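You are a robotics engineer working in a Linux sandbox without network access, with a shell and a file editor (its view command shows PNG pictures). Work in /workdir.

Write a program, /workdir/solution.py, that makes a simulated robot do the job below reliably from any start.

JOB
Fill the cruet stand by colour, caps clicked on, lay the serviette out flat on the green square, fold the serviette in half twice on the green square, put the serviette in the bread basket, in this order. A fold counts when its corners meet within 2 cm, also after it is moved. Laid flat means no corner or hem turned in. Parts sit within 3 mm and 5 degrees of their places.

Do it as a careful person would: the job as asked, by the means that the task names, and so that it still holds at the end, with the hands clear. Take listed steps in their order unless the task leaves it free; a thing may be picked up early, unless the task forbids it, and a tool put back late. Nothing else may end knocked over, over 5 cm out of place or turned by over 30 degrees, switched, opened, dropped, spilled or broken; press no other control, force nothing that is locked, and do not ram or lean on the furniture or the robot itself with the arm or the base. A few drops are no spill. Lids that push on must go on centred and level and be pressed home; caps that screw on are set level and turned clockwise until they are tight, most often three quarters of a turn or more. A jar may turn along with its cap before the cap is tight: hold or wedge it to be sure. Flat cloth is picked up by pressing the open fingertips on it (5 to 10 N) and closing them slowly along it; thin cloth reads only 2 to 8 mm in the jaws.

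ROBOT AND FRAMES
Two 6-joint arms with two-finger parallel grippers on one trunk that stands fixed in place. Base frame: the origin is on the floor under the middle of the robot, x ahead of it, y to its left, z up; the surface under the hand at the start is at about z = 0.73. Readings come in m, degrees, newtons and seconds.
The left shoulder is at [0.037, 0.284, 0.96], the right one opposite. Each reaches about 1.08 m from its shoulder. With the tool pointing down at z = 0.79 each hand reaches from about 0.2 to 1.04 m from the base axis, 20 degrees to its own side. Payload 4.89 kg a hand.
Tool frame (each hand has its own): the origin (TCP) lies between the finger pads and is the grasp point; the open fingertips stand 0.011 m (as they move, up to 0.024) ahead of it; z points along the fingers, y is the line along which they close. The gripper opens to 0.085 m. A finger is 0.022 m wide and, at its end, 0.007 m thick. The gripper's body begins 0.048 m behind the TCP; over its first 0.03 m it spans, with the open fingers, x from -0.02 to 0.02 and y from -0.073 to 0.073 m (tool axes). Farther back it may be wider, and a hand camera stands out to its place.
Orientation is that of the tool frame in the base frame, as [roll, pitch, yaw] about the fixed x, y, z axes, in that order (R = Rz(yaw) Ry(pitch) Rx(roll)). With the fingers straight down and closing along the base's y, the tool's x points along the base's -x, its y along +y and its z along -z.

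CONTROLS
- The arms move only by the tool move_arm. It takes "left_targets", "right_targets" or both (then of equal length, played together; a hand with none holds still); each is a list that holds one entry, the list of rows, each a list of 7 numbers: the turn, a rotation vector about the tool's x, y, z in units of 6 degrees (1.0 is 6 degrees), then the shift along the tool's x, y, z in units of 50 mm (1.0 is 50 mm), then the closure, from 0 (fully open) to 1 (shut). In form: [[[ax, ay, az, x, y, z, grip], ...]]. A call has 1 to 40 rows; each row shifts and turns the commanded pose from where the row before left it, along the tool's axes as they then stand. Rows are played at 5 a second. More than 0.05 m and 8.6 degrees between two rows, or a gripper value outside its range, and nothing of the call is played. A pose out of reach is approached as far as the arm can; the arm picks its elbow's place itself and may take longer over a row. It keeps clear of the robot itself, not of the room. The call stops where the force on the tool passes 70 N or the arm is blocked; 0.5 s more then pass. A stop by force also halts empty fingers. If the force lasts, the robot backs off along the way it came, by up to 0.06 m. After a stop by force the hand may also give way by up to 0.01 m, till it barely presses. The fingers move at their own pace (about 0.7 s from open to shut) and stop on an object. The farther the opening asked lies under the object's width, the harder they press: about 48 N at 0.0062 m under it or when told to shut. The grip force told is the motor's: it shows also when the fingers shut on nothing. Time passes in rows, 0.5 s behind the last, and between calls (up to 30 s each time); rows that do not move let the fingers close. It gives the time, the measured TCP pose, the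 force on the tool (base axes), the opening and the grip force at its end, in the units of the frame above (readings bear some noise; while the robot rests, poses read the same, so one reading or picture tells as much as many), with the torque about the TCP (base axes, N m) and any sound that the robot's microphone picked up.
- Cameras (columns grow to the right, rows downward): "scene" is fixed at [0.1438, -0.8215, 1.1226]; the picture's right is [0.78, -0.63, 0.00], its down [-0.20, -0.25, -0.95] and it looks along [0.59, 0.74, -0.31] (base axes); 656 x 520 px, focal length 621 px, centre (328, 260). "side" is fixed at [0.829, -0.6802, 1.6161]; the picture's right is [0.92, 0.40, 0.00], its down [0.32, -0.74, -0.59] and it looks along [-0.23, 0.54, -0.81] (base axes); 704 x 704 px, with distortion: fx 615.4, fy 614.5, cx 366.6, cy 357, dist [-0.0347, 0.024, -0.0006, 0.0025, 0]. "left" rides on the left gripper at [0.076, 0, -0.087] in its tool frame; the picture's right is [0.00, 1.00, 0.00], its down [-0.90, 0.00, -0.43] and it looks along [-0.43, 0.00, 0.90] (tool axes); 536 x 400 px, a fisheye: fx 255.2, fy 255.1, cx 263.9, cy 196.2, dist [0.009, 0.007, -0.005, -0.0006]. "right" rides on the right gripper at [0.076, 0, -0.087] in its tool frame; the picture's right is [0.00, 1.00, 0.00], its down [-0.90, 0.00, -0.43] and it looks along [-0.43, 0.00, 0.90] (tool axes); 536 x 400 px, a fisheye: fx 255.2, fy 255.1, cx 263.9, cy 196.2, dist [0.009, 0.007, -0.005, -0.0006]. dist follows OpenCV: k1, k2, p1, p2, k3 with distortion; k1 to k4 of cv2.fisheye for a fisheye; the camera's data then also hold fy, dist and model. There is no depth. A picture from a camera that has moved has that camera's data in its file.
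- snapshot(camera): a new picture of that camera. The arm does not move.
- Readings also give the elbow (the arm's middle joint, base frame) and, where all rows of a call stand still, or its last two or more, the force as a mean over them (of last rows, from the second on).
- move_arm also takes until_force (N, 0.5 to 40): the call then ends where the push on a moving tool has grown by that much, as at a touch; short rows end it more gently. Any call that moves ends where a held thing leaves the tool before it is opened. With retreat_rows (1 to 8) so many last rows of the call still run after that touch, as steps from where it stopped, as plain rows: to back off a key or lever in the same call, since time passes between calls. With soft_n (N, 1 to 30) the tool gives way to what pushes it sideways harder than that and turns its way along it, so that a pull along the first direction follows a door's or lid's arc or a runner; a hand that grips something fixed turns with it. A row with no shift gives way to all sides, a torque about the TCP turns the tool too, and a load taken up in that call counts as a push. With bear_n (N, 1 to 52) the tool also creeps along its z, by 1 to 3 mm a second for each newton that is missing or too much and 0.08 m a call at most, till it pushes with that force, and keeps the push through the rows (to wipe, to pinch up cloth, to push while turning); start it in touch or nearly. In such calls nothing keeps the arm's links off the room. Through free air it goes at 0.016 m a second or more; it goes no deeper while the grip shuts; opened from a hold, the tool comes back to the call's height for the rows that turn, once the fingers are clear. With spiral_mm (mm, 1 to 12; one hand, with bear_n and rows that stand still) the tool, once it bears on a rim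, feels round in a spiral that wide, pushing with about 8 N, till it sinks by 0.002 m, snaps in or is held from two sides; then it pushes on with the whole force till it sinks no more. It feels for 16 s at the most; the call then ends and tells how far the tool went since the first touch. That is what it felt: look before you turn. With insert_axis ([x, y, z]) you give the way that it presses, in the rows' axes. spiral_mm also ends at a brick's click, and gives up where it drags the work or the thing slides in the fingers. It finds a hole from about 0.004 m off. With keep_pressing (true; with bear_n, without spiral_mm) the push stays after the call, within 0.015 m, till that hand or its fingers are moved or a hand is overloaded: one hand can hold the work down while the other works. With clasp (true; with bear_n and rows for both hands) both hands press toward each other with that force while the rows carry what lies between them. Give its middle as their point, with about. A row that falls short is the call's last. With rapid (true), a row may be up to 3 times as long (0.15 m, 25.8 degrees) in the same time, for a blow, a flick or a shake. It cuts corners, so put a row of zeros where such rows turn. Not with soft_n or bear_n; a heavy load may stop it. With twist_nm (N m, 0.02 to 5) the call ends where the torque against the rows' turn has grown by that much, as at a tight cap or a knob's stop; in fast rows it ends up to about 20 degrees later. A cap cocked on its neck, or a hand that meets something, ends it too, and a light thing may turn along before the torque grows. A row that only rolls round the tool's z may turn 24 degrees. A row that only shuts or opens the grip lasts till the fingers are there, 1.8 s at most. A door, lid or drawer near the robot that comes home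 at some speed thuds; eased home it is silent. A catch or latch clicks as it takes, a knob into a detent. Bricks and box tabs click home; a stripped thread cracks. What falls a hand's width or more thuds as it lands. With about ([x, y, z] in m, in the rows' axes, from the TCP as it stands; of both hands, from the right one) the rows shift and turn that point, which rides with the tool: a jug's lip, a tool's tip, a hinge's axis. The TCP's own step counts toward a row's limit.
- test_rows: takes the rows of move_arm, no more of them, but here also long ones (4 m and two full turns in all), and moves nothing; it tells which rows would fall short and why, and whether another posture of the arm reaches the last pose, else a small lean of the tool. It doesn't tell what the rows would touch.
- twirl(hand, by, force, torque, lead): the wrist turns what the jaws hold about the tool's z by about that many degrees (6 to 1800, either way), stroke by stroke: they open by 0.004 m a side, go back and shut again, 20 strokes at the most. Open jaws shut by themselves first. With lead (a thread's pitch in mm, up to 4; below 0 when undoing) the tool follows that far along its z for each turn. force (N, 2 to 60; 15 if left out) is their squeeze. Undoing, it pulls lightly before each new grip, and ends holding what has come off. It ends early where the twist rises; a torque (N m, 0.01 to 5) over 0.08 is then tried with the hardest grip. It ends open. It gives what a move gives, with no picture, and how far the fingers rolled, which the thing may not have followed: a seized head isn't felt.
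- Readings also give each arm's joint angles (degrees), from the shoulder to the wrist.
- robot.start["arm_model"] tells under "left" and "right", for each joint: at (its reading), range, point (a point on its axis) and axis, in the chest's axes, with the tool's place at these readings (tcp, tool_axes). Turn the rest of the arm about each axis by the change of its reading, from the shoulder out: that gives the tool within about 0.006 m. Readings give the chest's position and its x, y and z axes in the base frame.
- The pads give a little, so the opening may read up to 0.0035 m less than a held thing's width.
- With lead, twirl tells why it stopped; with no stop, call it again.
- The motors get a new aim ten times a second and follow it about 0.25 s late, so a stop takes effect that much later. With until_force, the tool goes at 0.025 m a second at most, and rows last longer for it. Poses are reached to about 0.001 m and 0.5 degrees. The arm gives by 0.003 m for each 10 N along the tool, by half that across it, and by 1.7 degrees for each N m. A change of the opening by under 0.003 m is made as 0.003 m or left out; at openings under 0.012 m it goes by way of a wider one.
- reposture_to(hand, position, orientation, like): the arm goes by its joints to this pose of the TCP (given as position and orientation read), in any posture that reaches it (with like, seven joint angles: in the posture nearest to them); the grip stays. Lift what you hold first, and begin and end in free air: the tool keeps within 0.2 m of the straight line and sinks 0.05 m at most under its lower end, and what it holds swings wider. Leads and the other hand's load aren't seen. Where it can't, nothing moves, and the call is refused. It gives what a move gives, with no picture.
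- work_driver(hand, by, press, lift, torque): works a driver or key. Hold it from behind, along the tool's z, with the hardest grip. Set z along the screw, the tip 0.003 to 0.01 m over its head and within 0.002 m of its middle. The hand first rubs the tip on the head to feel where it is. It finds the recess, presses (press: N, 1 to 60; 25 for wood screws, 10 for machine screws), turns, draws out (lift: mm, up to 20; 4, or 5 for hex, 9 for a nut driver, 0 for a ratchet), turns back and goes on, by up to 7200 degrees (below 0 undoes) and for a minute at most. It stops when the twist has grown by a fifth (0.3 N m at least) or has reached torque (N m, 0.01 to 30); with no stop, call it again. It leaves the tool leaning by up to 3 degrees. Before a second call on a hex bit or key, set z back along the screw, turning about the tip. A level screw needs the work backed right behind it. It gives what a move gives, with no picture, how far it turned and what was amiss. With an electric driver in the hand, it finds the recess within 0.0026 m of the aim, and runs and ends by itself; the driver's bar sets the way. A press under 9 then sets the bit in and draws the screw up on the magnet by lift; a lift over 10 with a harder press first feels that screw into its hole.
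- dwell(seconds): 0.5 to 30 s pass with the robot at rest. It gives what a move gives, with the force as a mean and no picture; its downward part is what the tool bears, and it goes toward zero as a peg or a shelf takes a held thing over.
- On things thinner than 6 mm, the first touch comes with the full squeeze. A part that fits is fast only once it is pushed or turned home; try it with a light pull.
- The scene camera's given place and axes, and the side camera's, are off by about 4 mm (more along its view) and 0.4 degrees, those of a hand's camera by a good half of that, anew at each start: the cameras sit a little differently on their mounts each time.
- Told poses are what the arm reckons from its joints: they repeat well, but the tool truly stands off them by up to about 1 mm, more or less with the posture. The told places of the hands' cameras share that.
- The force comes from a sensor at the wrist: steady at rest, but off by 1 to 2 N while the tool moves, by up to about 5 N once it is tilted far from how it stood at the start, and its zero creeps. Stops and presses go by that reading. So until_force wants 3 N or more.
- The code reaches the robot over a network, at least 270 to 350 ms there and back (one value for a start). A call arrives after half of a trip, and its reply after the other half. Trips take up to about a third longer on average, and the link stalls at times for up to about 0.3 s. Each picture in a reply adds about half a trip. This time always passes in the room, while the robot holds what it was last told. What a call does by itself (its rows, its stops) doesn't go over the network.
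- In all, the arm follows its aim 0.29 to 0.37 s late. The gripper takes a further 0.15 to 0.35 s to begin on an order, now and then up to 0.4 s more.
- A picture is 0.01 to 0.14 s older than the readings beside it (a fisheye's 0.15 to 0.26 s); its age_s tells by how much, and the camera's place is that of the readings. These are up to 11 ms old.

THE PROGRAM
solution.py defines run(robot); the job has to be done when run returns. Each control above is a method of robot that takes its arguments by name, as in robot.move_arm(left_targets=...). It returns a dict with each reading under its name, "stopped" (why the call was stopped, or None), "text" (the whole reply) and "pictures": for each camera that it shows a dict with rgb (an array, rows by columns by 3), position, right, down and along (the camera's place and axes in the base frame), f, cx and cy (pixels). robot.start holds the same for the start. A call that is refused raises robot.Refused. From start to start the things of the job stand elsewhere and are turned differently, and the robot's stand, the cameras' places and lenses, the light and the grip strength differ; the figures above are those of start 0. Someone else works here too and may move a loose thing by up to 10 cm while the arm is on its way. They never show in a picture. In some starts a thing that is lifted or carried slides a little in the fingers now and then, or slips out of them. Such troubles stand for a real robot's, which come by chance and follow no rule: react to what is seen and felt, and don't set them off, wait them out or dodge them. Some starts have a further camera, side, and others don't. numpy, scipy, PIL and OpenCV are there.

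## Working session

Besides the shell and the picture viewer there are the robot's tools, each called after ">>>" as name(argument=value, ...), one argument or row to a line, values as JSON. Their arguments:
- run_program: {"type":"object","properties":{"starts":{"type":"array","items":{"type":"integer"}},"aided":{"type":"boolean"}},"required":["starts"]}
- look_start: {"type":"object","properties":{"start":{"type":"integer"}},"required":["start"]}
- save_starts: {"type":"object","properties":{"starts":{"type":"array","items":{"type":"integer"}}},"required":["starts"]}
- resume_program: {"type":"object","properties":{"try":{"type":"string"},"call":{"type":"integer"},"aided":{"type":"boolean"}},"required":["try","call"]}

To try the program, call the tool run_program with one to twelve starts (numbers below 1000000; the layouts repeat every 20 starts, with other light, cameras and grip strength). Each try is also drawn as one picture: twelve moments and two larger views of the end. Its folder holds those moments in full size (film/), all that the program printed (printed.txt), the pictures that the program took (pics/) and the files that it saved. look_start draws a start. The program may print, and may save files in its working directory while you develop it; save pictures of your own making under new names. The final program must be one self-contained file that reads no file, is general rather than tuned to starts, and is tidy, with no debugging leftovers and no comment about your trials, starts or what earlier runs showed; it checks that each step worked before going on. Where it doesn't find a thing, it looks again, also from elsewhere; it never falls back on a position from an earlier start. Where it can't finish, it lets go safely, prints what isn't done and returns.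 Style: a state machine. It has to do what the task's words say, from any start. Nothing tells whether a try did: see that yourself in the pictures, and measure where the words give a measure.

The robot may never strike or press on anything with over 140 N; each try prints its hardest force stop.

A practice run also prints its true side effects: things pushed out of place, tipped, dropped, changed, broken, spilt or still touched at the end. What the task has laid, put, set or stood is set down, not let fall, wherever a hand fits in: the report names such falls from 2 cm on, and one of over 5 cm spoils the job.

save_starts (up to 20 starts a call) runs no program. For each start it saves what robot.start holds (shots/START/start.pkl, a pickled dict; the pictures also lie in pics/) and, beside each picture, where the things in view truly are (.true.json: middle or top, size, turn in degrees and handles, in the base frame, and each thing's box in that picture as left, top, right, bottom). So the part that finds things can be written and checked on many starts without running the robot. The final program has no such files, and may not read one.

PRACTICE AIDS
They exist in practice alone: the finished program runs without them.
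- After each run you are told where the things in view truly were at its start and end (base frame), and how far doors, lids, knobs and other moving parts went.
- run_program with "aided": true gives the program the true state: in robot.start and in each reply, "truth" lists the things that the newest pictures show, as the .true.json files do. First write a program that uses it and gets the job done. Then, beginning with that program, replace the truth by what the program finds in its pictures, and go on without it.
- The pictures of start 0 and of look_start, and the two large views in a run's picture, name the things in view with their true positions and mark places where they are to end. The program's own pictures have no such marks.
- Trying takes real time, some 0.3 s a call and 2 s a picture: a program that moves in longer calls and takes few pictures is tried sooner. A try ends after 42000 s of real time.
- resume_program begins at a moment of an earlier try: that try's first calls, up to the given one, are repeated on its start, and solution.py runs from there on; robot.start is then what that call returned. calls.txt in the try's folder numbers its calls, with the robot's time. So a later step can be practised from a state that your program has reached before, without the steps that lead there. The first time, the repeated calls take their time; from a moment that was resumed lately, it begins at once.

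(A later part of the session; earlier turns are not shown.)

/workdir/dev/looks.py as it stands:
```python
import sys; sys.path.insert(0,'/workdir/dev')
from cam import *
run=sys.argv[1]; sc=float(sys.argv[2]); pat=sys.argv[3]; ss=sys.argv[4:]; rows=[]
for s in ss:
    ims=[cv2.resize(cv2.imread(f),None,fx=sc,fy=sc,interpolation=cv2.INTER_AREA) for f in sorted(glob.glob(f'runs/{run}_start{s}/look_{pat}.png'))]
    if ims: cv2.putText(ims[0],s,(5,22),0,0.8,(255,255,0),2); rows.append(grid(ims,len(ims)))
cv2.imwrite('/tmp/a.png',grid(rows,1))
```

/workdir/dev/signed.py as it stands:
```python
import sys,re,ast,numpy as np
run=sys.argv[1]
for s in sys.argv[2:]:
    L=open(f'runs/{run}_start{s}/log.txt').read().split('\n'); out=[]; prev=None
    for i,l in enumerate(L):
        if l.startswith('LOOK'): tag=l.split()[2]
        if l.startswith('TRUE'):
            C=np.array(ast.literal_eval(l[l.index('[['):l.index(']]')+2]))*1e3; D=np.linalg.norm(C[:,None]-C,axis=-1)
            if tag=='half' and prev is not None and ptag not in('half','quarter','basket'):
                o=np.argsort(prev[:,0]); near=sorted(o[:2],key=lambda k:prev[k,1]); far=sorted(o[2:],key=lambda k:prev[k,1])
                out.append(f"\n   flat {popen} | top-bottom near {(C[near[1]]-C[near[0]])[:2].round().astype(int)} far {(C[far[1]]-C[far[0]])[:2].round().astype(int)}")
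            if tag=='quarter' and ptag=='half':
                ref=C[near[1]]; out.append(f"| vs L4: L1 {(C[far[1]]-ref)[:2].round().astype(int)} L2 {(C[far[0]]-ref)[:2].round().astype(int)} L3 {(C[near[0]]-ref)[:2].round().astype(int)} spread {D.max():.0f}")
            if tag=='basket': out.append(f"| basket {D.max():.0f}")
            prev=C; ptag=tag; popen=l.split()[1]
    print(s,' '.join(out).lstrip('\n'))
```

>>> run_program(
  starts=[12,13,14,15,16,17,18,19,20,21,22,23],
  aided=true,
)

```text
start 12: the program ran to its end; ended at 269 s after 122 calls; force stops 0; side effects: none; picture: runs/014_start12/film.png
truly, at the start (base frame, m): cruet stand middle [0.698, -0.404, 0.742], turned -91.0 degrees; oil cruet middle [0.611, -0.53, 0.78], turned -73.0 degrees; vinegar cruet middle [0.556, -0.257, 0.78], turned -108.0 degrees; salt cruet middle [0.608, -0.38, 0.757], turned -18.0 degrees; pepper cruet middle [0.576, -0.465, 0.757], turned -86.0 degrees; oil cap middle [0.532, -0.342, 0.739], turned -106.0 degrees; vinegar cap middle [0.509, -0.39, 0.739], turned 174.0 degrees; salt cap middle [0.517, -0.501, 0.739], turned 99.0 degrees; pepper cap middle [0.474, -0.28, 0.739], turned 61.0 degrees; serviette middle [0.613, -0.109, 0.746], its own corners [[0.624, -0.045, 0.731], [0.549, -0.091, 0.731], [0.608, -0.241, 0.731], [0.721, -0.068, 0.731]], 37% lying open; green square top [0.7, 0.25, 0.73], turned -90.0 degrees; basket top [0.853, -0.42, 0.734], turned -90.0 degrees
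truly, at the end (base frame, m): cruet stand middle [0.698, -0.404, 0.742], turned -91.0 degrees; oil cruet middle [0.611, -0.53, 0.78], turned -73.0 degrees; vinegar cruet middle [0.556, -0.257, 0.78], turned -108.0 degrees; salt cruet middle [0.608, -0.38, 0.757], turned -18.0 degrees; pepper cruet middle [0.576, -0.465, 0.757], turned -86.0 degrees; oil cap middle [0.532, -0.342, 0.739], turned -106.0 degrees; vinegar cap middle [0.509, -0.39, 0.739], turned 174.0 degrees; salt cap middle [0.517, -0.501, 0.739], turned 99.0 degrees; pepper cap middle [0.474, -0.28, 0.739], turned 61.0 degrees; serviette middle [0.695, 0.237, 0.731], its own corners [[0.565, 0.401, 0.738], [0.537, 0.109, 0.731], [0.822, 0.073, 0.731], [0.827, 0.35, 0.731]], 98% lying open; green square top [0.7, 0.25, 0.73], turned -90.0 degrees; basket top [0.853, -0.42, 0.734], turned -90.0 degrees
{'wide': 0.064, 'force': 8, 'spine': 0.044, 'order': ('left', 'right')}
flat False 9 0.98 t 2827

start 13: the program ran to its end; ended at 258 s after 104 calls; force stops 0; side effects: none; picture: runs/014_start13/film.png
truly, at the start (base frame, m): cruet stand middle [0.695, -0.385, 0.742], turned -89.0 degrees; oil cruet middle [0.604, -0.479, 0.78], turned 44.0 degrees; vinegar cruet middle [0.528, -0.258, 0.78], turned 100.0 degrees; salt cruet middle [0.599, -0.286, 0.757], turned -91.0 degrees; pepper cruet middle [0.603, -0.396, 0.757], turned -20.0 degrees; oil cap middle [0.535, -0.315, 0.739], turned -97.0 degrees; vinegar cap middle [0.54, -0.371, 0.739], turned -33.0 degrees; salt cap middle [0.535, -0.507, 0.739], turned -108.0 degrees; pepper cap middle [0.539, -0.146, 0.739], turned 163.0 degrees; serviette middle [0.657, -0.065, 0.747], its own corners [[0.675, 0.005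, 0.731], [0.586, -0.029, 0.731], [0.654, -0.189, 0.731], [0.753, -0.064, 0.731]], 31% lying open; green square top [0.7, 0.3, 0.73], turned -90.0 degrees; basket top [0.852, -0.261, 0.734], turned -91.0 degrees
truly, at the end (base frame, m): cruet stand middle [0.695, -0.385, 0.742], turned -89.0 degrees; oil cruet middle [0.604, -0.479, 0.78], turned 44.0 degrees; vinegar cruet middle [0.528, -0.258, 0.78], turned 100.0 degrees; salt cruet middle [0.599, -0.286, 0.757], turned -91.0 degrees; pepper cruet middle [0.603, -0.396, 0.757], turned -20.0 degrees; oil cap middle [0.535, -0.315, 0.739], turned -97.0 degrees; vinegar cap middle [0.54, -0.371, 0.739], turned -33.0 degrees; salt cap middle [0.535, -0.507, 0.739], turned -108.0 degrees; pepper cap middle [0.539, -0.146, 0.739], turned 163.0 degrees; serviette middle [0.848, -0.259, 0.739], its own corners [[0.921, -0.184, 0.736], [0.913, -0.186, 0.736], [0.915, -0.186, 0.735], [0.92, -0.207, 0.735]], 26% lying open; green square top [0.7, 0.3, 0.73], turned -90.0 degrees; basket top [0.852, -0.261, 0.734], turned -91.0 degrees; bread basket middle [0.852, -0.261, 0.75], turned -91.0 degrees; folded t-shirt middle [1.11, -0.375, 0.761], turned 91.0 degrees; folded t-shirt middle [1.1, -0.379, 0.74], turned 89.0 degrees; teal t-shirt middle [1.082, 0.022, 0.752], its own corners (two of the hem, then the upper outer ends) [[1.124, 0.002, 0.731], [1.089, 0.036, 0.752], [1.166, -0.045, 0.733], [1.114, 0.096, 0.731]], the middle of its top edge [0.982, -0.056, 0.734], 24% lying open
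{'wide': 0.044, 'force': 16, 'spine': 0.044, 'order': ('left', 'right')}
flat True 5 0.98 t 1389
spread 23  t 2610

start 14: the program ran to its end; ended at 238 s after 96 calls; force stops 0; side effects: none; picture: runs/014_start14/film.png
truly, at the start (base frame, m): cruet stand middle [0.653, -0.423, 0.742], turned -90.0 degrees; oil cruet middle [0.521, -0.503, 0.78], turned -91.0 degrees; vinegar cruet middle [0.487, -0.199, 0.78], turned -60.0 degrees; salt cruet middle [0.528, -0.315, 0.757], turned -115.0 degrees; pepper cruet middle [0.577, -0.467, 0.757], turned -79.0 degrees; oil cap middle [0.516, -0.38, 0.739], turned 155.0 degrees; vinegar cap middle [0.58, -0.385, 0.739], turned -94.0 degrees; salt cap middle [0.459, -0.564, 0.739], turned 161.0 degrees; pepper cap middle [0.464, -0.33, 0.739], turned -164.0 degrees; serviette middle [0.581, -0.085, 0.747], its own corners [[0.581, -0.032, 0.731], [0.512, -0.067, 0.732], [0.584, -0.213, 0.731], [0.647, -0.037, 0.732]], 30% lying open; green square top [0.65, 0.25, 0.73], turned -90.0 degrees; basket top [0.803, -0.42, 0.734], turned -90.0 degrees
truly, at the end (base frame, m): cruet stand middle [0.653, -0.423, 0.742], turned -90.0 degrees; oil cruet middle [0.521, -0.503, 0.78], turned -91.0 degrees; vinegar cruet middle [0.487, -0.199, 0.78], turned -60.0 degrees; salt cruet middle [0.528, -0.315, 0.757], turned -115.0 degrees; pepper cruet middle [0.577, -0.467, 0.757], turned -79.0 degrees; oil cap middle [0.516, -0.38, 0.739], turned 155.0 degrees; vinegar cap middle [0.58, -0.385, 0.739], turned -94.0 degrees; salt cap middle [0.459, -0.564, 0.739], turned 161.0 degrees; pepper cap middle [0.464, -0.33, 0.739], turned -164.0 degrees; serviette middle [0.799, -0.384, 0.751],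 its own corners [[0.896, -0.356, 0.735], [0.759, -0.272, 0.745], [0.825, -0.288, 0.753], [0.862, -0.358, 0.735]], 31% lying open; green square top [0.65, 0.25, 0.73], turned -90.0 degrees; basket top [0.803, -0.42, 0.734], turned -90.0 degrees; bread basket middle [0.803, -0.42, 0.75], turned -90.0 degrees; folded t-shirt middle [1.06, -0.425, 0.761], turned 91.0 degrees; folded t-shirt middle [1.05, -0.429, 0.74], turned 89.0 degrees
{'wide': 0.056, 'force': 12, 'spine': 0.044, 'order': ('right', 'left')}
flat True 4 0.99 t 1346
spread 161 t 2658

start 15: the program ran to its end; ended at 224 s after 89 calls; force stops 0; side effects: none; picture: runs/014_start15/film.png
truly, at the start (base frame, m): cruet stand middle [0.586, -0.369, 0.742], turned -87.0 degrees; oil cruet middle [0.487, -0.492, 0.78], turned 126.0 degrees; vinegar cruet middle [0.45, -0.142, 0.78], turned -70.0 degrees; salt cruet middle [0.456, -0.23, 0.757], turned 137.0 degrees; pepper cruet middle [0.509, -0.335, 0.757], turned 178.0 degrees; oil cap middle [0.408, -0.33, 0.739], turned -71.0 degrees; vinegar cap middle [0.426, -0.386, 0.739], turned 92.0 degrees; salt cap middle [0.496, -0.399, 0.739], turned 72.0 degrees; pepper cap middle [0.381, -0.181, 0.739], turned 85.0 degrees; serviette middle [0.549, -0.018, 0.745], its own corners [[0.542, 0.053, 0.731], [0.479, -0.005, 0.734], [0.559, -0.149, 0.731], [0.64, 0.02, 0.733]], 33% lying open; green square top [0.6, 0.3, 0.73], turned -90.0 degrees; basket top [0.748, -0.366, 0.734], turned -93.0 degrees; bread basket middle [0.748, -0.366, 0.75], turned -93.0 degrees
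truly, at the end (base frame, m): cruet stand middle [0.586, -0.369, 0.742], turned -87.0 degrees; oil cruet middle [0.487, -0.492, 0.78], turned 126.0 degrees; vinegar cruet middle [0.45, -0.142, 0.78], turned -70.0 degrees; salt cruet middle [0.456, -0.23, 0.757], turned 137.0 degrees; pepper cruet middle [0.509, -0.335, 0.757], turned 178.0 degrees; oil cap middle [0.408, -0.33, 0.739], turned -71.0 degrees; vinegar cap middle [0.426, -0.386, 0.739], turned 92.0 degrees; salt cap middle [0.496, -0.399, 0.739], turned 72.0 degrees; pepper cap middle [0.381, -0.181, 0.739], turned 85.0 degrees; serviette middle [0.537, 0.254, 0.738], its own corners [[0.658, 0.171, 0.74], [0.597, 0.421, 0.734], [0.373, 0.236, 0.738], [0.428, 0.268, 0.732]], 58% lying open; green square top [0.6, 0.3, 0.73], turned -90.0 degrees; basket top [0.748, -0.366, 0.734], turned -93.0 degrees; bread basket middle [0.748, -0.366, 0.75], turned -93.0 degrees
{'wide': 0.064, 'force': 8, 'spine': 0.044, 'order': ('right', 'left')}
flat True 5 0.99 t 1984
slipped

start 16: the program ran to its end; ended at 282 s after 114 calls; force stops 0; side effects: none; picture: runs/014_start16/film.png
truly, at the start (base frame, m): cruet stand middle [0.57, -0.478, 0.742], turned -90.0 degrees; oil cruet middle [0.493, -0.563, 0.78], turned -84.0 degrees; vinegar cruet middle [0.469, -0.367, 0.78], turned -82.0 degrees; salt cruet middle [0.483, -0.443, 0.757], turned -125.0 degrees; pepper cruet middle [0.495, -0.5, 0.757], turned -90.0 degrees; oil cap middle [0.417, -0.423, 0.739], turned 116.0 degrees; vinegar cap middle [0.424, -0.519, 0.739], turned 0.0 degrees; salt cap middle [0.41, -0.621, 0.739], turned -110.0 degrees; pepper cap middle [0.419, -0.293, 0.739], turned -129.0 degrees;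 serviette middle [0.564, -0.155, 0.746], its own corners [[0.568, -0.09, 0.731], [0.493, -0.134, 0.731], [0.558, -0.286, 0.731], [0.648, -0.158, 0.731]], 31% lying open; green square top [0.6, 0.2, 0.73], turned -90.0 degrees; basket top [0.738, -0.437, 0.734], turned -96.0 degrees; bread basket middle [0.738, -0.437, 0.75], turned -96.0 degrees
truly, at the end (base frame, m): cruet stand middle [0.57, -0.478, 0.742], turned -90.0 degrees; oil cruet middle [0.493, -0.563, 0.78], turned -84.0 degrees; vinegar cruet middle [0.469, -0.367, 0.78], turned -82.0 degrees; salt cruet middle [0.483, -0.443, 0.757], turned -125.0 degrees; pepper cruet middle [0.495, -0.5, 0.757], turned -90.0 degrees; oil cap middle [0.417, -0.423, 0.739], turned 116.0 degrees; vinegar cap middle [0.424, -0.519, 0.739], turned 0.0 degrees; salt cap middle [0.41, -0.621, 0.739], turned -110.0 degrees; pepper cap middle [0.419, -0.293, 0.739], turned -129.0 degrees; serviette middle [0.737, -0.392, 0.75], its own corners [[0.834, -0.438, 0.735], [0.833, -0.383, 0.737], [0.708, -0.318, 0.731], [0.665, -0.287, 0.731]], 33% lying open; green square top [0.6, 0.2, 0.73], turned -90.0 degrees; basket top [0.738, -0.437, 0.734], turned -96.0 degrees; bread basket middle [0.738, -0.437, 0.75], turned -96.0 degrees; folded t-shirt middle [1.01, -0.476, 0.761], turned 91.0 degrees; folded t-shirt middle [1.0, -0.48, 0.74], turned 89.0 degrees; teal t-shirt middle [0.982, -0.078, 0.752], its own corners (two of the hem, then the upper outer ends) [[1.024, -0.098, 0.731], [0.989, -0.064, 0.752], [1.066, -0.145, 0.733], [1.014, -0.004, 0.731]], the middle of its top edge [0.882, -0.156, 0.734], 24% lying open
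{'wide': 0.044, 'force': 16, 'spine': 0.044, 'order': ('left', 'right')}
flat True 7 0.99 t 1670
spread 227 t 2797

start 17: the program ran to its end; ended at 268 s after 118 calls; force stops 0; side effects: none; picture: runs/014_start17/film.png
truly, at the start (base frame, m): cruet stand middle [0.592, -0.423, 0.742], turned -88.0 degrees; oil cruet middle [0.494, -0.539, 0.78], turned -158.0 degrees; vinegar cruet middle [0.49, -0.323, 0.78], turned -92.0 degrees; salt cruet middle [0.483, -0.39, 0.757], turned -142.0 degrees; pepper cruet middle [0.439, -0.473, 0.757], turned -143.0 degrees; oil cap middle [0.402, -0.355, 0.739], turned 81.0 degrees; vinegar cap middle [0.415, -0.417, 0.739], turned 94.0 degrees; salt cap middle [0.392, -0.557, 0.739], turned -101.0 degrees; pepper cap middle [0.418, -0.261, 0.739], turned 41.0 degrees; serviette middle [0.564, -0.082, 0.747], its own corners [[0.57, -0.034, 0.731], [0.493, -0.083, 0.731], [0.534, -0.233, 0.731], [0.647, -0.042, 0.73]], 34% lying open; green square top [0.6, 0.25, 0.73], turned -90.0 degrees; basket top [0.753, -0.42, 0.734], turned -90.0 degrees; bread basket middle [0.753, -0.42, 0.75], turned -90.0 degrees; teal t-shirt middle [0.982, -0.028, 0.752], its own corners (two of the hem, then the upper outer ends) [[1.024, -0.048, 0.731], [0.989, -0.014, 0.752], [1.066, -0.095, 0.733], [1.014, 0.046, 0.731]], the middle of its top edge [0.882, -0.106, 0.734], 24% lying open
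truly, at the end (base frame, m): cruet stand middle [0.592, -0.423, 0.742], turned -88.0 degrees; oil cruet middle [0.494, -0.539, 0.78], turned -158.0 degrees; vinegar cruet middle [0.49, -0.323, 0.78], turned -92.0 degrees; salt cruet middle [0.483, -0.39, 0.757], turned -142.0 degrees; pepper cruet middle [0.439, -0.473, 0.757], turned -143.0 degrees; oil cap middle [0.402, -0.355, 0.739], turned 81.0 degrees; vinegar cap middle [0.415, -0.417, 0.739], turned 94.0 degrees; salt cap middle [0.392, -0.557, 0.739], turned -101.0 degrees; pepper cap middle [0.418, -0.261, 0.739], turned 41.0 degrees; serviette middle [0.615, 0.252, 0.731], its own corners [[0.75, 0.398, 0.732], [0.465, 0.395, 0.731], [0.47, 0.104, 0.741], [0.746, 0.121, 0.731]], 97% lying open; green square top [0.6, 0.25, 0.73], turned -90.0 degrees; basket top [0.753, -0.42, 0.734], turned -90.0 degrees; bread basket middle [0.753, -0.42, 0.75], turned -90.0 degrees
{'wide': 0.056, 'force': 12, 'spine': 0.044, 'order': ('left', 'right')}
flat False 9 0.97 t 2689

start 18: the program ran to its end; ended at 291 s after 118 calls; force stops 0; side effects: none; picture: runs/014_start18/film.png
truly, at the start (base frame, m): cruet stand middle [0.586, -0.313, 0.742], turned -97.0 degrees; oil cruet middle [0.47, -0.45, 0.78], turned -58.0 degrees; vinegar cruet middle [0.419, -0.154, 0.78], turned 76.0 degrees; salt cruet middle [0.481, -0.242, 0.757], turned -83.0 degrees; pepper cruet middle [0.481, -0.309, 0.757], turned -92.0 degrees; oil cap middle [0.411, -0.315, 0.739], turned -37.0 degrees; vinegar cap middle [0.493, -0.359, 0.739], turned 61.0 degrees; salt cap middle [0.392, -0.414, 0.739], turned 79.0 degrees; pepper cap middle [0.415, -0.244, 0.739], turned 114.0 degrees; serviette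 middle [0.571, -0.003, 0.746], its own corners [[0.594, 0.06, 0.731], [0.504, 0.034, 0.733], [0.533, -0.123, 0.731], [0.647, 0.004, 0.731]], 31% lying open; green square top [0.6, 0.35, 0.73], turned -90.0 degrees; basket top [0.753, -0.32, 0.734], turned -90.0 degrees; bread basket middle [0.753, -0.32, 0.75], turned -90.0 degrees
truly, at the end (base frame, m): cruet stand middle [0.586, -0.313, 0.742], turned -97.0 degrees; oil cruet middle [0.47, -0.45, 0.78], turned -58.0 degrees; vinegar cruet middle [0.419, -0.154, 0.78], turned 76.0 degrees; salt cruet middle [0.481, -0.242, 0.757], turned -83.0 degrees; pepper cruet middle [0.481, -0.309, 0.757], turned -92.0 degrees; oil cap middle [0.411, -0.315, 0.739], turned -37.0 degrees; vinegar cap middle [0.493, -0.359, 0.739], turned 61.0 degrees; salt cap middle [0.392, -0.414, 0.739], turned 79.0 degrees; pepper cap middle [0.415, -0.244, 0.739], turned 114.0 degrees; serviette middle [0.741, -0.315, 0.738], its own corners [[0.811, -0.239, 0.736], [0.808, -0.241, 0.735], [0.807, -0.239, 0.735], [0.811, -0.258, 0.735]], 26% lying open; green square top [0.6, 0.35, 0.73], turned -90.0 degrees; basket top [0.753, -0.32, 0.734], turned -90.0 degrees; bread basket middle [0.753, -0.32, 0.75], turned -90.0 degrees; folded t-shirt middle [1.01, -0.325, 0.761], turned 91.0 degrees; folded t-shirt middle [1.0, -0.329, 0.74], turned 89.0 degrees
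{'wide': 0.044, 'force': 16, 'spine': 0.044, 'order': ('left', 'right')}
flat True 7 0.98 t 1791
spread 19  t 2984

start 19: the program ran to its end; ended at 311 s after 148 calls; force stops 0; side effects: none; picture: runs/014_start19/film.png
truly, at the start (base frame, m): cruet stand middle [0.59, -0.438, 0.742], turned -88.0 degrees; oil cruet middle [0.504, -0.514, 0.78], turned -101.0 degrees; vinegar cruet middle [0.42, -0.265, 0.78], turned -98.0 degrees; salt cruet middle [0.516, -0.305, 0.757], turned -80.0 degrees; pepper cruet middle [0.468, -0.364, 0.757], turned -113.0 degrees; oil cap middle [0.411, -0.344, 0.739], turned -10.0 degrees; vinegar cap middle [0.408, -0.469, 0.739], turned 120.0 degrees; salt cap middle [0.47, -0.426, 0.739], turned 176.0 degrees; pepper cap middle [0.446, -0.163, 0.739], turned 156.0 degrees; serviette middle [0.59, -0.09, 0.746], its own corners [[0.593, -0.019, 0.732], [0.531, -0.066, 0.736], [0.6, -0.223, 0.731], [0.662, -0.062, 0.731]], 32% lying open; green square top [0.6, 0.25, 0.73], turned -90.0 degrees; basket top [0.744, -0.415, 0.734], turned -90.0 degrees; bread basket middle [0.744, -0.415, 0.75], turned -90.0 degrees; teal t-shirt middle [0.982, -0.028, 0.752], its own corners (two of the hem, then the upper outer ends) [[1.024, -0.048, 0.731], [0.989, -0.014, 0.752], [1.066, -0.095, 0.733], [1.014, 0.046, 0.731]], the middle of its top edge [0.882, -0.106, 0.734], 24% lying open
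truly, at the end (base frame, m): cruet stand middle [0.59, -0.438, 0.742], turned -88.0 degrees; oil cruet middle [0.504, -0.514, 0.78], turned -101.0 degrees; vinegar cruet middle [0.42, -0.265, 0.78], turned -98.0 degrees; salt cruet middle [0.516, -0.305, 0.757], turned -80.0 degrees; pepper cruet middle [0.468, -0.364, 0.757], turned -113.0 degrees; oil cap middle [0.411, -0.344, 0.739], turned -10.0 degrees; vinegar cap middle [0.408, -0.469, 0.739], turned 120.0 degrees; salt cap middle [0.47, -0.426, 0.739], turned 176.0 degrees; pepper cap middle [0.446, -0.163, 0.739], turned 156.0 degrees; serviette middle [0.665, 0.3, 0.736], its own corners [[0.596, 0.102, 0.738], [0.759, 0.338, 0.742], [0.772, 0.469, 0.731], [0.657, 0.313, 0.731]], 45% lying open; green square top [0.6, 0.25, 0.73], turned -90.0 degrees; basket top [0.744, -0.415, 0.734], turned -90.0 degrees; bread basket middle [0.744, -0.415, 0.75], turned -90.0 degrees
{'wide': 0.064, 'force': 8, 'spine': 0.044, 'order': ('right', 'left')}
flat False 14 0.45 t 2595

start 20: the program ran to its end; ended at 285 s after 133 calls; force stops 0; side effects: none; picture: runs/014_start20/film.png
truly, at the start (base frame, m): cruet stand middle [0.687, -0.314, 0.742], turned -85.0 degrees; oil cruet middle [0.572, -0.446, 0.78], turned 171.0 degrees; vinegar cruet middle [0.581, -0.211, 0.78], turned -50.0 degrees; salt cruet middle [0.6, -0.296, 0.757], turned -78.0 degrees; pepper cruet middle [0.602, -0.362, 0.757], turned -83.0 degrees; oil cap middle [0.52, -0.245, 0.739], turned -112.0 degrees; vinegar cap middle [0.54, -0.332, 0.739], turned -131.0 degrees; salt cap middle [0.514, -0.389, 0.739], turned 83.0 degrees; pepper cap middle [0.551, -0.1, 0.739], turned 47.0 degrees; serviette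 middle [0.697, 0.045, 0.748], its own corners [[0.68, 0.114, 0.731], [0.627, 0.056, 0.731], [0.745, -0.075, 0.731], [0.783, 0.071, 0.731]], 28% lying open; green square top [0.7, 0.35, 0.73], turned -90.0 degrees; basket top [0.853, -0.32, 0.734], turned -90.0 degrees; bread basket middle [0.853, -0.32, 0.75], turned -90.0 degrees
truly, at the end (base frame, m): cruet stand middle [0.687, -0.314, 0.742], turned -85.0 degrees; oil cruet middle [0.572, -0.446, 0.78], turned 171.0 degrees; vinegar cruet middle [0.581, -0.211, 0.78], turned -50.0 degrees; salt cruet middle [0.6, -0.296, 0.757], turned -78.0 degrees; pepper cruet middle [0.602, -0.362, 0.757], turned -83.0 degrees; oil cap middle [0.52, -0.245, 0.739], turned -112.0 degrees; vinegar cap middle [0.54, -0.332, 0.739], turned -131.0 degrees; salt cap middle [0.514, -0.389, 0.739], turned 83.0 degrees; pepper cap middle [0.551, -0.1, 0.739], turned 47.0 degrees; serviette middle [0.734, 0.397, 0.731], its own corners [[0.832, 0.581, 0.731], [0.55, 0.492, 0.732], [0.636, 0.213, 0.738], [0.916, 0.305, 0.731]], 98% lying open; green square top [0.7, 0.35, 0.73], turned -90.0 degrees; basket top [0.853, -0.32, 0.734], turned -90.0 degrees
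{'wide': 0.044, 'force': 16, 'spine': 0.044, 'order': ('right', 'left')}
flat False 9 0.98 t 2515

start 21: the program ran to its end; ended at 342 s after 134 calls; force stops 0; side effects: none; picture: runs/014_start21/film.png
truly, at the start (base frame, m): cruet stand middle [0.681, -0.388, 0.742], turned -97.0 degrees; oil cruet middle [0.595, -0.475, 0.78], turned -90.0 degrees; vinegar cruet middle [0.588, -0.243, 0.78], turned -90.0 degrees; salt cruet middle [0.552, -0.298, 0.757], turned -91.0 degrees; pepper cruet middle [0.595, -0.4, 0.757], turned -90.0 degrees; oil cap middle [0.534, -0.352, 0.739], turned 7.0 degrees; vinegar cap middle [0.521, -0.442, 0.739], turned 92.0 degrees; salt cap middle [0.537, -0.5, 0.739], turned 41.0 degrees; pepper cap middle [0.515, -0.108, 0.739], turned -87.0 degrees; serviette middle [0.671, -0.053, 0.746], its own corners [[0.674, 0.008, 0.73], [0.61, -0.048, 0.731], [0.665, -0.182, 0.731], [0.75, -0.067, 0.731]], 31% lying open; green square top [0.7, 0.3, 0.73], turned -90.0 degrees; basket top [0.853, -0.37, 0.734], turned -90.0 degrees; bread basket middle [0.853, -0.37, 0.75], turned -90.0 degrees
truly, at the end (base frame, m): cruet stand middle [0.681, -0.388, 0.742], turned -97.0 degrees; oil cruet middle [0.595, -0.475, 0.78], turned -90.0 degrees; vinegar cruet middle [0.588, -0.243, 0.78], turned -90.0 degrees; salt cruet middle [0.552, -0.298, 0.757], turned -91.0 degrees; pepper cruet middle [0.595, -0.4, 0.757], turned -90.0 degrees; oil cap middle [0.534, -0.352, 0.739], turned 7.0 degrees; vinegar cap middle [0.521, -0.442, 0.739], turned 92.0 degrees; salt cap middle [0.537, -0.5, 0.739], turned 41.0 degrees; pepper cap middle [0.515, -0.108, 0.739], turned -87.0 degrees; serviette middle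 [0.841, -0.36, 0.739], its own corners [[0.921, -0.295, 0.736], [0.89, -0.284, 0.746], [0.917, -0.302, 0.735], [0.905, -0.308, 0.734]], 27% lying open; green square top [0.7, 0.3, 0.73], turned -90.0 degrees; basket top [0.853, -0.37, 0.734], turned -90.0 degrees; bread basket middle [0.853, -0.37, 0.75], turned -90.0 degrees; folded t-shirt middle [1.11, -0.375, 0.761], turned 91.0 degrees; folded t-shirt middle [1.1, -0.379, 0.74], turned 89.0 degrees
{'wide': 0.056, 'force': 12, 'spine': 0.044, 'order': ('left', 'right')}
flat False 6 0.96 t 2641
spread 34  t 3673

start 22: the program ran to its end; ended at 295 s after 145 calls; force stops 0; side effects: none; picture: runs/014_start22/film.png
truly, at the start (base frame, m): cruet stand middle [0.695, -0.538, 0.742], turned -92.0 degrees; oil cruet middle [0.563, -0.619, 0.78], turned 42.0 degrees; vinegar cruet middle [0.61, -0.413, 0.78], turned -91.0 degrees; salt cruet middle [0.603, -0.482, 0.757], turned -111.0 degrees; pepper cruet middle [0.555, -0.543, 0.757], turned 14.0 degrees; oil cap middle [0.612, -0.537, 0.739], turned -120.0 degrees; vinegar cap middle [0.542, -0.388, 0.739], turned -100.0 degrees; salt cap middle [0.499, -0.615, 0.739], turned -14.0 degrees; pepper cap middle [0.516, -0.312, 0.739], turned 167.0 degrees; serviette middle [0.698, -0.195, 0.746], its own corners [[0.699, -0.14, 0.733], [0.633, -0.184, 0.731], [0.689, -0.316, 0.731], [0.784, -0.161, 0.731]], 32% lying open; green square top [0.7, 0.15, 0.73], turned -90.0 degrees; basket top [0.853, -0.52, 0.734], turned -90.0 degrees
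truly, at the end (base frame, m): cruet stand middle [0.695, -0.538, 0.742], turned -92.0 degrees; oil cruet middle [0.563, -0.619, 0.78], turned 42.0 degrees; vinegar cruet middle [0.61, -0.413, 0.78], turned -91.0 degrees; salt cruet middle [0.603, -0.482, 0.757], turned -111.0 degrees; pepper cruet middle [0.555, -0.543, 0.757], turned 14.0 degrees; oil cap middle [0.612, -0.537, 0.739], turned -120.0 degrees; vinegar cap middle [0.542, -0.388, 0.739], turned -100.0 degrees; salt cap middle [0.499, -0.615, 0.739], turned -14.0 degrees; pepper cap middle [0.516, -0.312, 0.739], turned 167.0 degrees; serviette middle [0.647, -0.007, 0.739], its own corners [[0.722, -0.095, 0.732], [0.567, 0.044, 0.731], [0.648, 0.126, 0.732], [0.596, -0.109, 0.732]], 43% lying open; green square top [0.7, 0.15, 0.73], turned -90.0 degrees; basket top [0.853, -0.52, 0.734], turned -90.0 degrees
{'wide': 0.044, 'force': 16, 'spine': 0.044, 'order': ('left', 'right')}
flat False 14 0.43 t 2367

start 23: the program ran to its end; ended at 290 s after 129 calls; force stops 0; side effects: none; picture: runs/014_start23/film.png
truly, at the start (base frame, m): cruet stand middle [0.596, -0.388, 0.742], turned -87.0 degrees; oil cruet middle [0.493, -0.487, 0.78], turned -100.0 degrees; vinegar cruet middle [0.462, -0.246, 0.78], turned -96.0 degrees; salt cruet middle [0.508, -0.314, 0.757], turned -64.0 degrees; pepper cruet middle [0.473, -0.406, 0.757], turned 138.0 degrees; oil cap middle [0.451, -0.324, 0.739], turned -31.0 degrees; vinegar cap middle [0.397, -0.378, 0.739], turned 156.0 degrees; salt cap middle [0.422, -0.468, 0.739], turned 154.0 degrees; pepper cap middle [0.456, -0.158, 0.739], turned -132.0 degrees; serviette middle [0.564, -0.033, 0.746], its own corners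 [[0.553, 0.028, 0.731], [0.49, -0.031, 0.731], [0.534, -0.18, 0.731], [0.688, -0.049, 0.731]], 37% lying open; green square top [0.6, 0.3, 0.73], turned -90.0 degrees; basket top [0.753, -0.37, 0.734], turned -90.0 degrees; bread basket middle [0.753, -0.37, 0.75], turned -90.0 degrees
truly, at the end (base frame, m): cruet stand middle [0.596, -0.388, 0.742], turned -87.0 degrees; oil cruet middle [0.493, -0.487, 0.78], turned -100.0 degrees; vinegar cruet middle [0.462, -0.246, 0.78], turned -96.0 degrees; salt cruet middle [0.508, -0.314, 0.757], turned -64.0 degrees; pepper cruet middle [0.473, -0.406, 0.757], turned 138.0 degrees; oil cap middle [0.451, -0.324, 0.739], turned -31.0 degrees; vinegar cap middle [0.397, -0.378, 0.739], turned 156.0 degrees; salt cap middle [0.422, -0.468, 0.739], turned 154.0 degrees; pepper cap middle [0.456, -0.158, 0.739], turned -132.0 degrees; serviette middle [0.614, 0.29, 0.731], its own corners [[0.473, 0.446, 0.734], [0.458, 0.153, 0.736], [0.749, 0.131, 0.731], [0.765, 0.419, 0.731]], 98% lying open; green square top [0.6, 0.3, 0.73], turned -90.0 degrees; basket top [0.753, -0.37, 0.734], turned -90.0 degrees; bread basket middle [0.753, -0.37, 0.75], turned -90.0 degrees
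{'wide': 0.064, 'force': 8, 'spine': 0.044, 'order': ('left', 'right')}
flat False 10 0.98 t 2692
```

```bash
cd /workdir; python3 dev/looks.py 014 0.30 '*' 12 13 14 15 16 17; cp /tmp/a.png /tmp/a1.png; python3 dev/looks.py 014 0.30 '*' 18 19 20 21 22 23; cp /tmp/a.png /tmp/a2.png; python3 dev/signed.py 014 13 14 15 16 18 21; grep -h LAYERS runs/014_*/log.txt
```

```text
13    flat 0.98 | top-bottom near [-7  4] far [-6  8] | vs L4: L1 [-8 14] L2 [10  3] L3 [ 6 -8] spread 26 | basket 23
14    flat 0.99 | top-bottom near [-16  18] far [-12  40] | vs L4: L1 [-23  13] L2 [ 30 -61] L3 [  2 -59] spread 91 | basket 161
15 
16    flat 0.99 | top-bottom near [6 7] far [5 1] | vs L4: L1 [-10  25] L2 [ 14 -37] L3 [ -5 -39] spread 66 | basket 227
18    flat 0.98 | top-bottom near [-8  2] far [-5  5] | vs L4: L1 [3 0] L2 [17 -8] L3 [ 13 -12] spread 19 | basket 19
21    flat 0.96 | top-bottom near [5 6] far [  7 -25] | vs L4: L1 [ 21 -20] L2 [19  6] L3 [ 18 -36] spread 42 | basket 34
LAYERS [0.0028, 0.0024] [0.702 0.224] [0.298 0.148] [[589, 302, 732], [594, 298, 731], [828, 290, 733], [812, 301, 735]]
LAYERS [0.002, 0.0028] [0.646 0.173] [0.3   0.159] [[524, 241, 731], [519, 207, 731], [780, 216, 731], [731, 269, 731]]
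LAYERS [0.002, 0.0028] [0.597 0.126] [0.301 0.149] [[704, 218, 733], [477, 186, 733], [463, 176, 739], [709, 213, 736]]
LAYERS [0.0029, 0.0025] [0.597 0.274] [0.3   0.149] [[482, 344, 732], [485, 342, 731], [718, 339, 734], [707, 344, 731]]
LAYERS [0.0028, 0.0024] [0.702 0.231] [0.292 0.15 ] [[585, 291, 731], [577, 283, 731], [811, 305, 732], [812, 278, 733]]
```

View /tmp/a1.png

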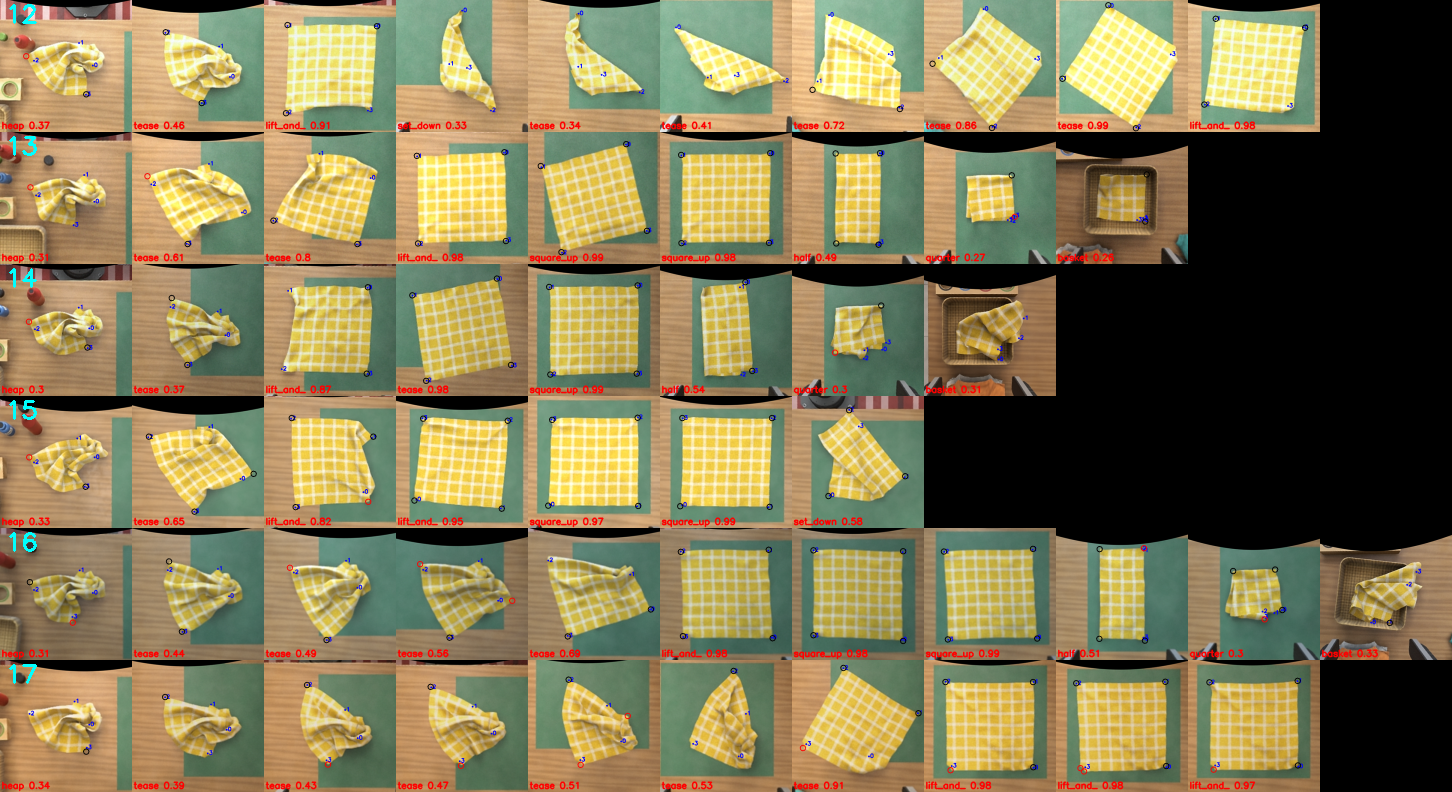

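View /tmp/a2.png

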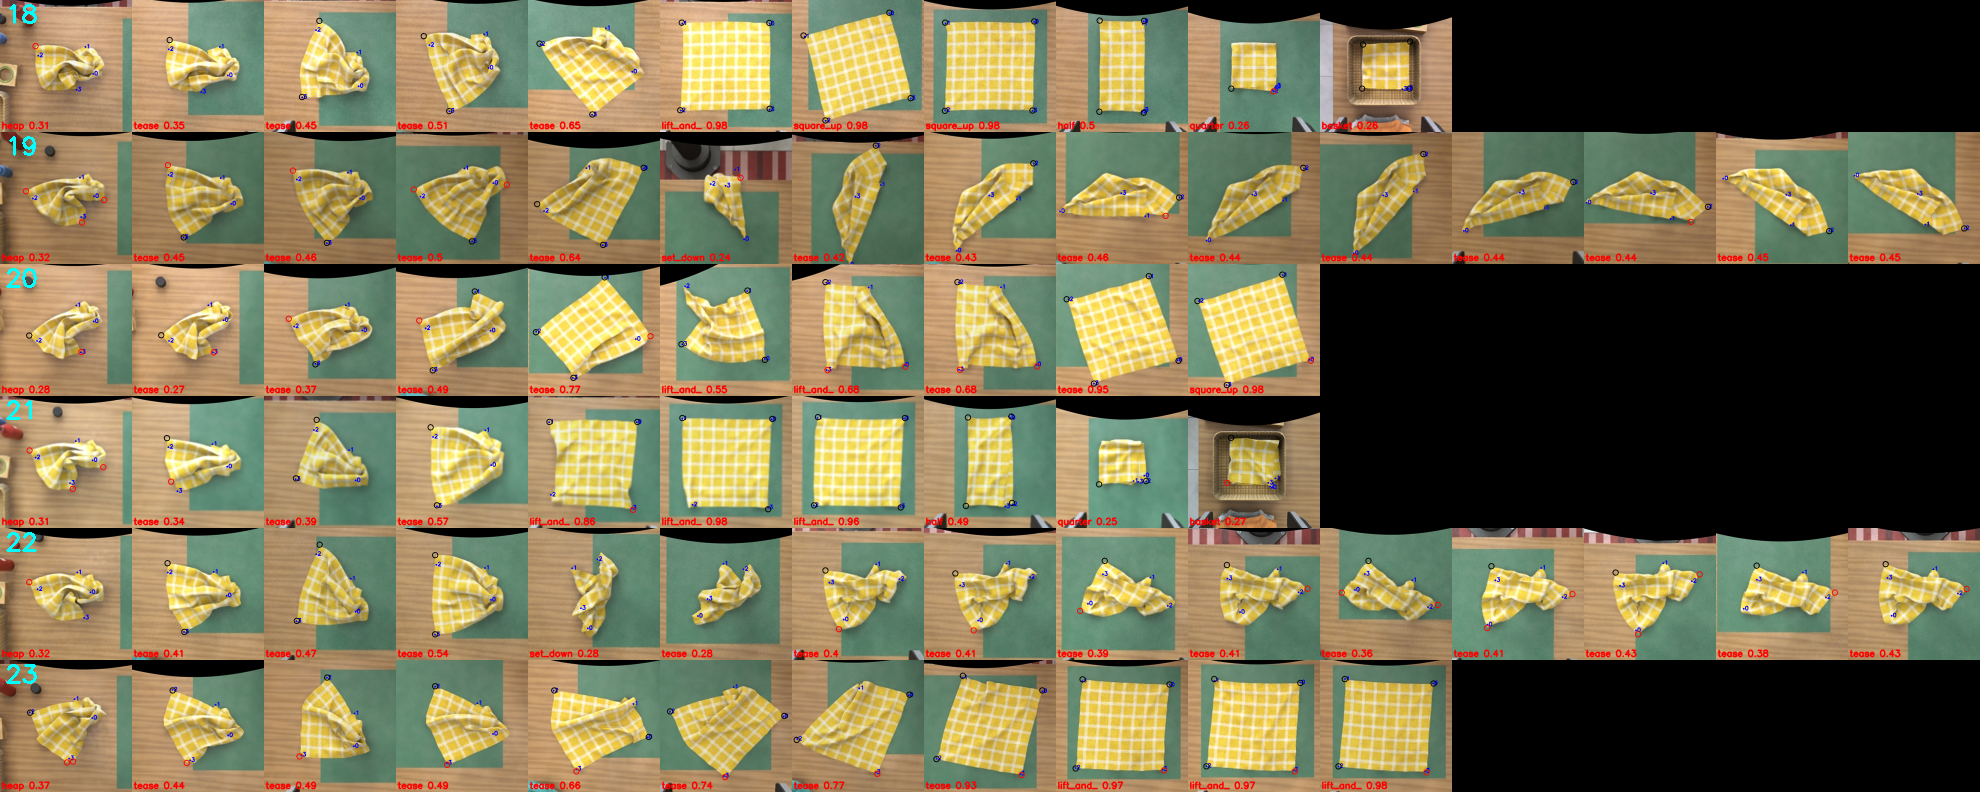

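```bash
cd /workdir; for s in 12 15 19 22; do echo "=== $s"; grep -n -B9 -A1 'DO set_down' runs/014_start$s/log.txt | grep -v -e TRUE -e LOOK | cut -c1-260 | head -24; done
```

```text
=== 12
57-#44 t1012 c99.5 mv   L[0.5646, 0.2812, 0.7554] F[-0.2, -1.5, 0.9] w0.0403 R[0.563, 0.0297, 0.7539] F[-0.4, -1.2, 5.5] w0.0397
58-#45 t1041 c101.3 mv {'bear_n': 7}  L[0.5648, 0.2813, 0.7538] F[-1.2, 0.6, 7.5] w0.0403
59-#46 t1099 c104.4 mv   L[0.5511, 0.2685, 0.7556] F[1.9, 1.6, 5.9] w0.0024
60-P left 0.0024
61-#47 t1134 c106.1 mv {'bear_n': 7}  R[0.563, 0.0296, 0.7539] F[-1.1, -1.6, 7.6] w0.0397
62-#48 t1215 c109.2 mv   R[0.5496, 0.0429, 0.7554] F[2.1, -0.6, 6.9] w0.0013
63-P right 0.0013
64-#49 t1307 c114.4 mv   L[0.9276, 0.3492, 1.1122] F[-0.4, 0.0, 0.0] w0.0024 R[0.9164, 0.1386, 1.1107] F[-1.1, 0.6, -0.1] w0.0013
65-#50 t1350 c116.7 mv {'until_force': 3} stopped in row 7 (left hand): touch L[0.9277, 0.3733, 1.1109] F[-1.4, 0.5, -0.7] w0.0024 R[0.9178, 0.1178, 1.109] F[-0.1, 0.5, -0.2] w0.0
66:DO set_down
67-#51 t1376 c118.0 mv   R[0.917, 0.1177, 1.1382] F[-0.4, 0.6, -0.1] w0.04 right hand out of reach, approached as far as the arm can: row 2 (row 2: joint 3 at its end (1 is at the shoulder); short by 0.023 m and 0.0 degrees)
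=== 15
97-#72 t2016 c181.2 mv   L[0.7141, 0.3022, 0.7563] F[0.3, 0.3, -0.1] w0.0403 R[0.4622, 0.2977, 0.7541] F[-0.2, -0.9, 28.3] w0.0315
98-#73 t2047 c183.6 mv {'bear_n': 7}  L[0.7145, 0.3026, 0.7535] F[-0.1, 0.8, 6.5] w0.0403
99-#74 t2090 c186.8 mv   L[0.7147, 0.302, 0.7553] F[-0.8, 0.0, 5.9] w0.001
100-P left 0.001
101-#75 t2118 c188.7 mv {'bear_n': 7}  R[0.4617, 0.2962, 0.7489] F[1.6, 0.4, 7.4] w0.0416
102-#76 t2180 c191.9 mv   R[0.4615, 0.2975, 0.7552] F[1.2, 3.4, 15.1] w0.0021
103-P right 0.0021
104-#77 t2267 c197.5 mv   L[0.7263, 0.1657, 0.759] F[0.1, 0.2, -0.2] w0.0 R[0.4709, 0.1583, 0.7667] F[1.0, 0.6, 5.1] w0.0021
105-slipped
106:DO set_down
107-#78 t2291 c198.9 mv   L[0.7261, 0.1645, 0.8074] F[0.2, 0.5, -0.3] w0.0399
=== 19
63-DO lift_and_lay
64-#47 t841 c98.6 mv   L[0.5642, 0.2726, 0.756] F[-0.2, -0.3, -0.1] w0.0396 R[0.7704, 0.1626, 0.7556] F[0.8, -0.2, -0.4] w0.0403
65-#48 t870 c100.4 mv {'bear_n': 7}  L[0.5646, 0.2724, 0.7537] F[-2.3, 0.1, 8.3] w0.0399
66-#49 t938 c103.6 mv   L[0.5829, 0.2803, 0.7557] F[-1.9, -1.2, 7.9] w0.0023
67-P left 0.0023
68-#50 t974 c105.4 mv {'bear_n': 7}  R[0.7704, 0.1626, 0.7538] F[-1.0, -0.9, 6.7] w0.0403
69-#51 t1047 c108.6 mv   R[0.7661, 0.1817, 0.7556] F[0.0, -2.3, 7.2] w0.0017
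70-P right 0.0017
71-#52 t1163 c114.1 mv   L[0.3667, 0.2422, 1.109] F[-0.2, -0.3, 0.3] w0.0023 R[0.3658, 0.0383, 1.1065] F[0.7, 0.7, -0.3] w0.0007
72:DO set_down
73-#53 t1186 c115.5 mv   R[0.3658, 0.038, 1.1545] F[0.0, 0.0, -0.5] w0.0399
=== 22
56-DO lift_and_lay
57-#43 t612 c86.9 mv   L[0.6356, -0.0708, 0.7553] F[-0.4, 0.4, -0.3] w0.04 R[0.8457, -0.073, 0.7557] F[-0.7, -0.1, 0.5] w0.04
58-#44 t638 c88.7 mv {'bear_n': 7}  L[0.6363, -0.0711, 0.7531] F[-1.9, 1.3, 7.7] w0.0405
59-#45 t696 c91.8 mv   L[0.6474, -0.0833, 0.7548] F[-1.3, 1.9, 7.7] w0.0032
60-P left 0.0032
61-#46 t741 c93.5 mv {'bear_n': 7}  R[0.8465, -0.0726, 0.754] F[-1.8, -0.9, 7.7] w0.04
62-#47 t816 c96.6 mv   R[0.8463, -0.0726, 0.7557] F[-0.5, -0.6, 9.4] w0.0016
63-P right 0.0016
64-#48 t875 c99.2 mv  stopped in row 9 (left hand): the arm was blocked (arm near the other arm); the commanded pose is now the measured one L[0.648, -0.083, 0.9782] F[0.3, 0.2, -0.1] w0.0027 R[0.8453, -0.0727, 0.9769] F[-2.8, -0.2, 0.9] w0.0016 left hand out 
65:DO set_down
66-#49 t912 c100.9 mv  stopped in row 5 (right hand): the held thing left the tool; the commanded pose is now the measured one L[0.6486, 0.0178, 0.8984] F[0.0, -0.1, -0.4] w0.0027 stops so far: 1
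```

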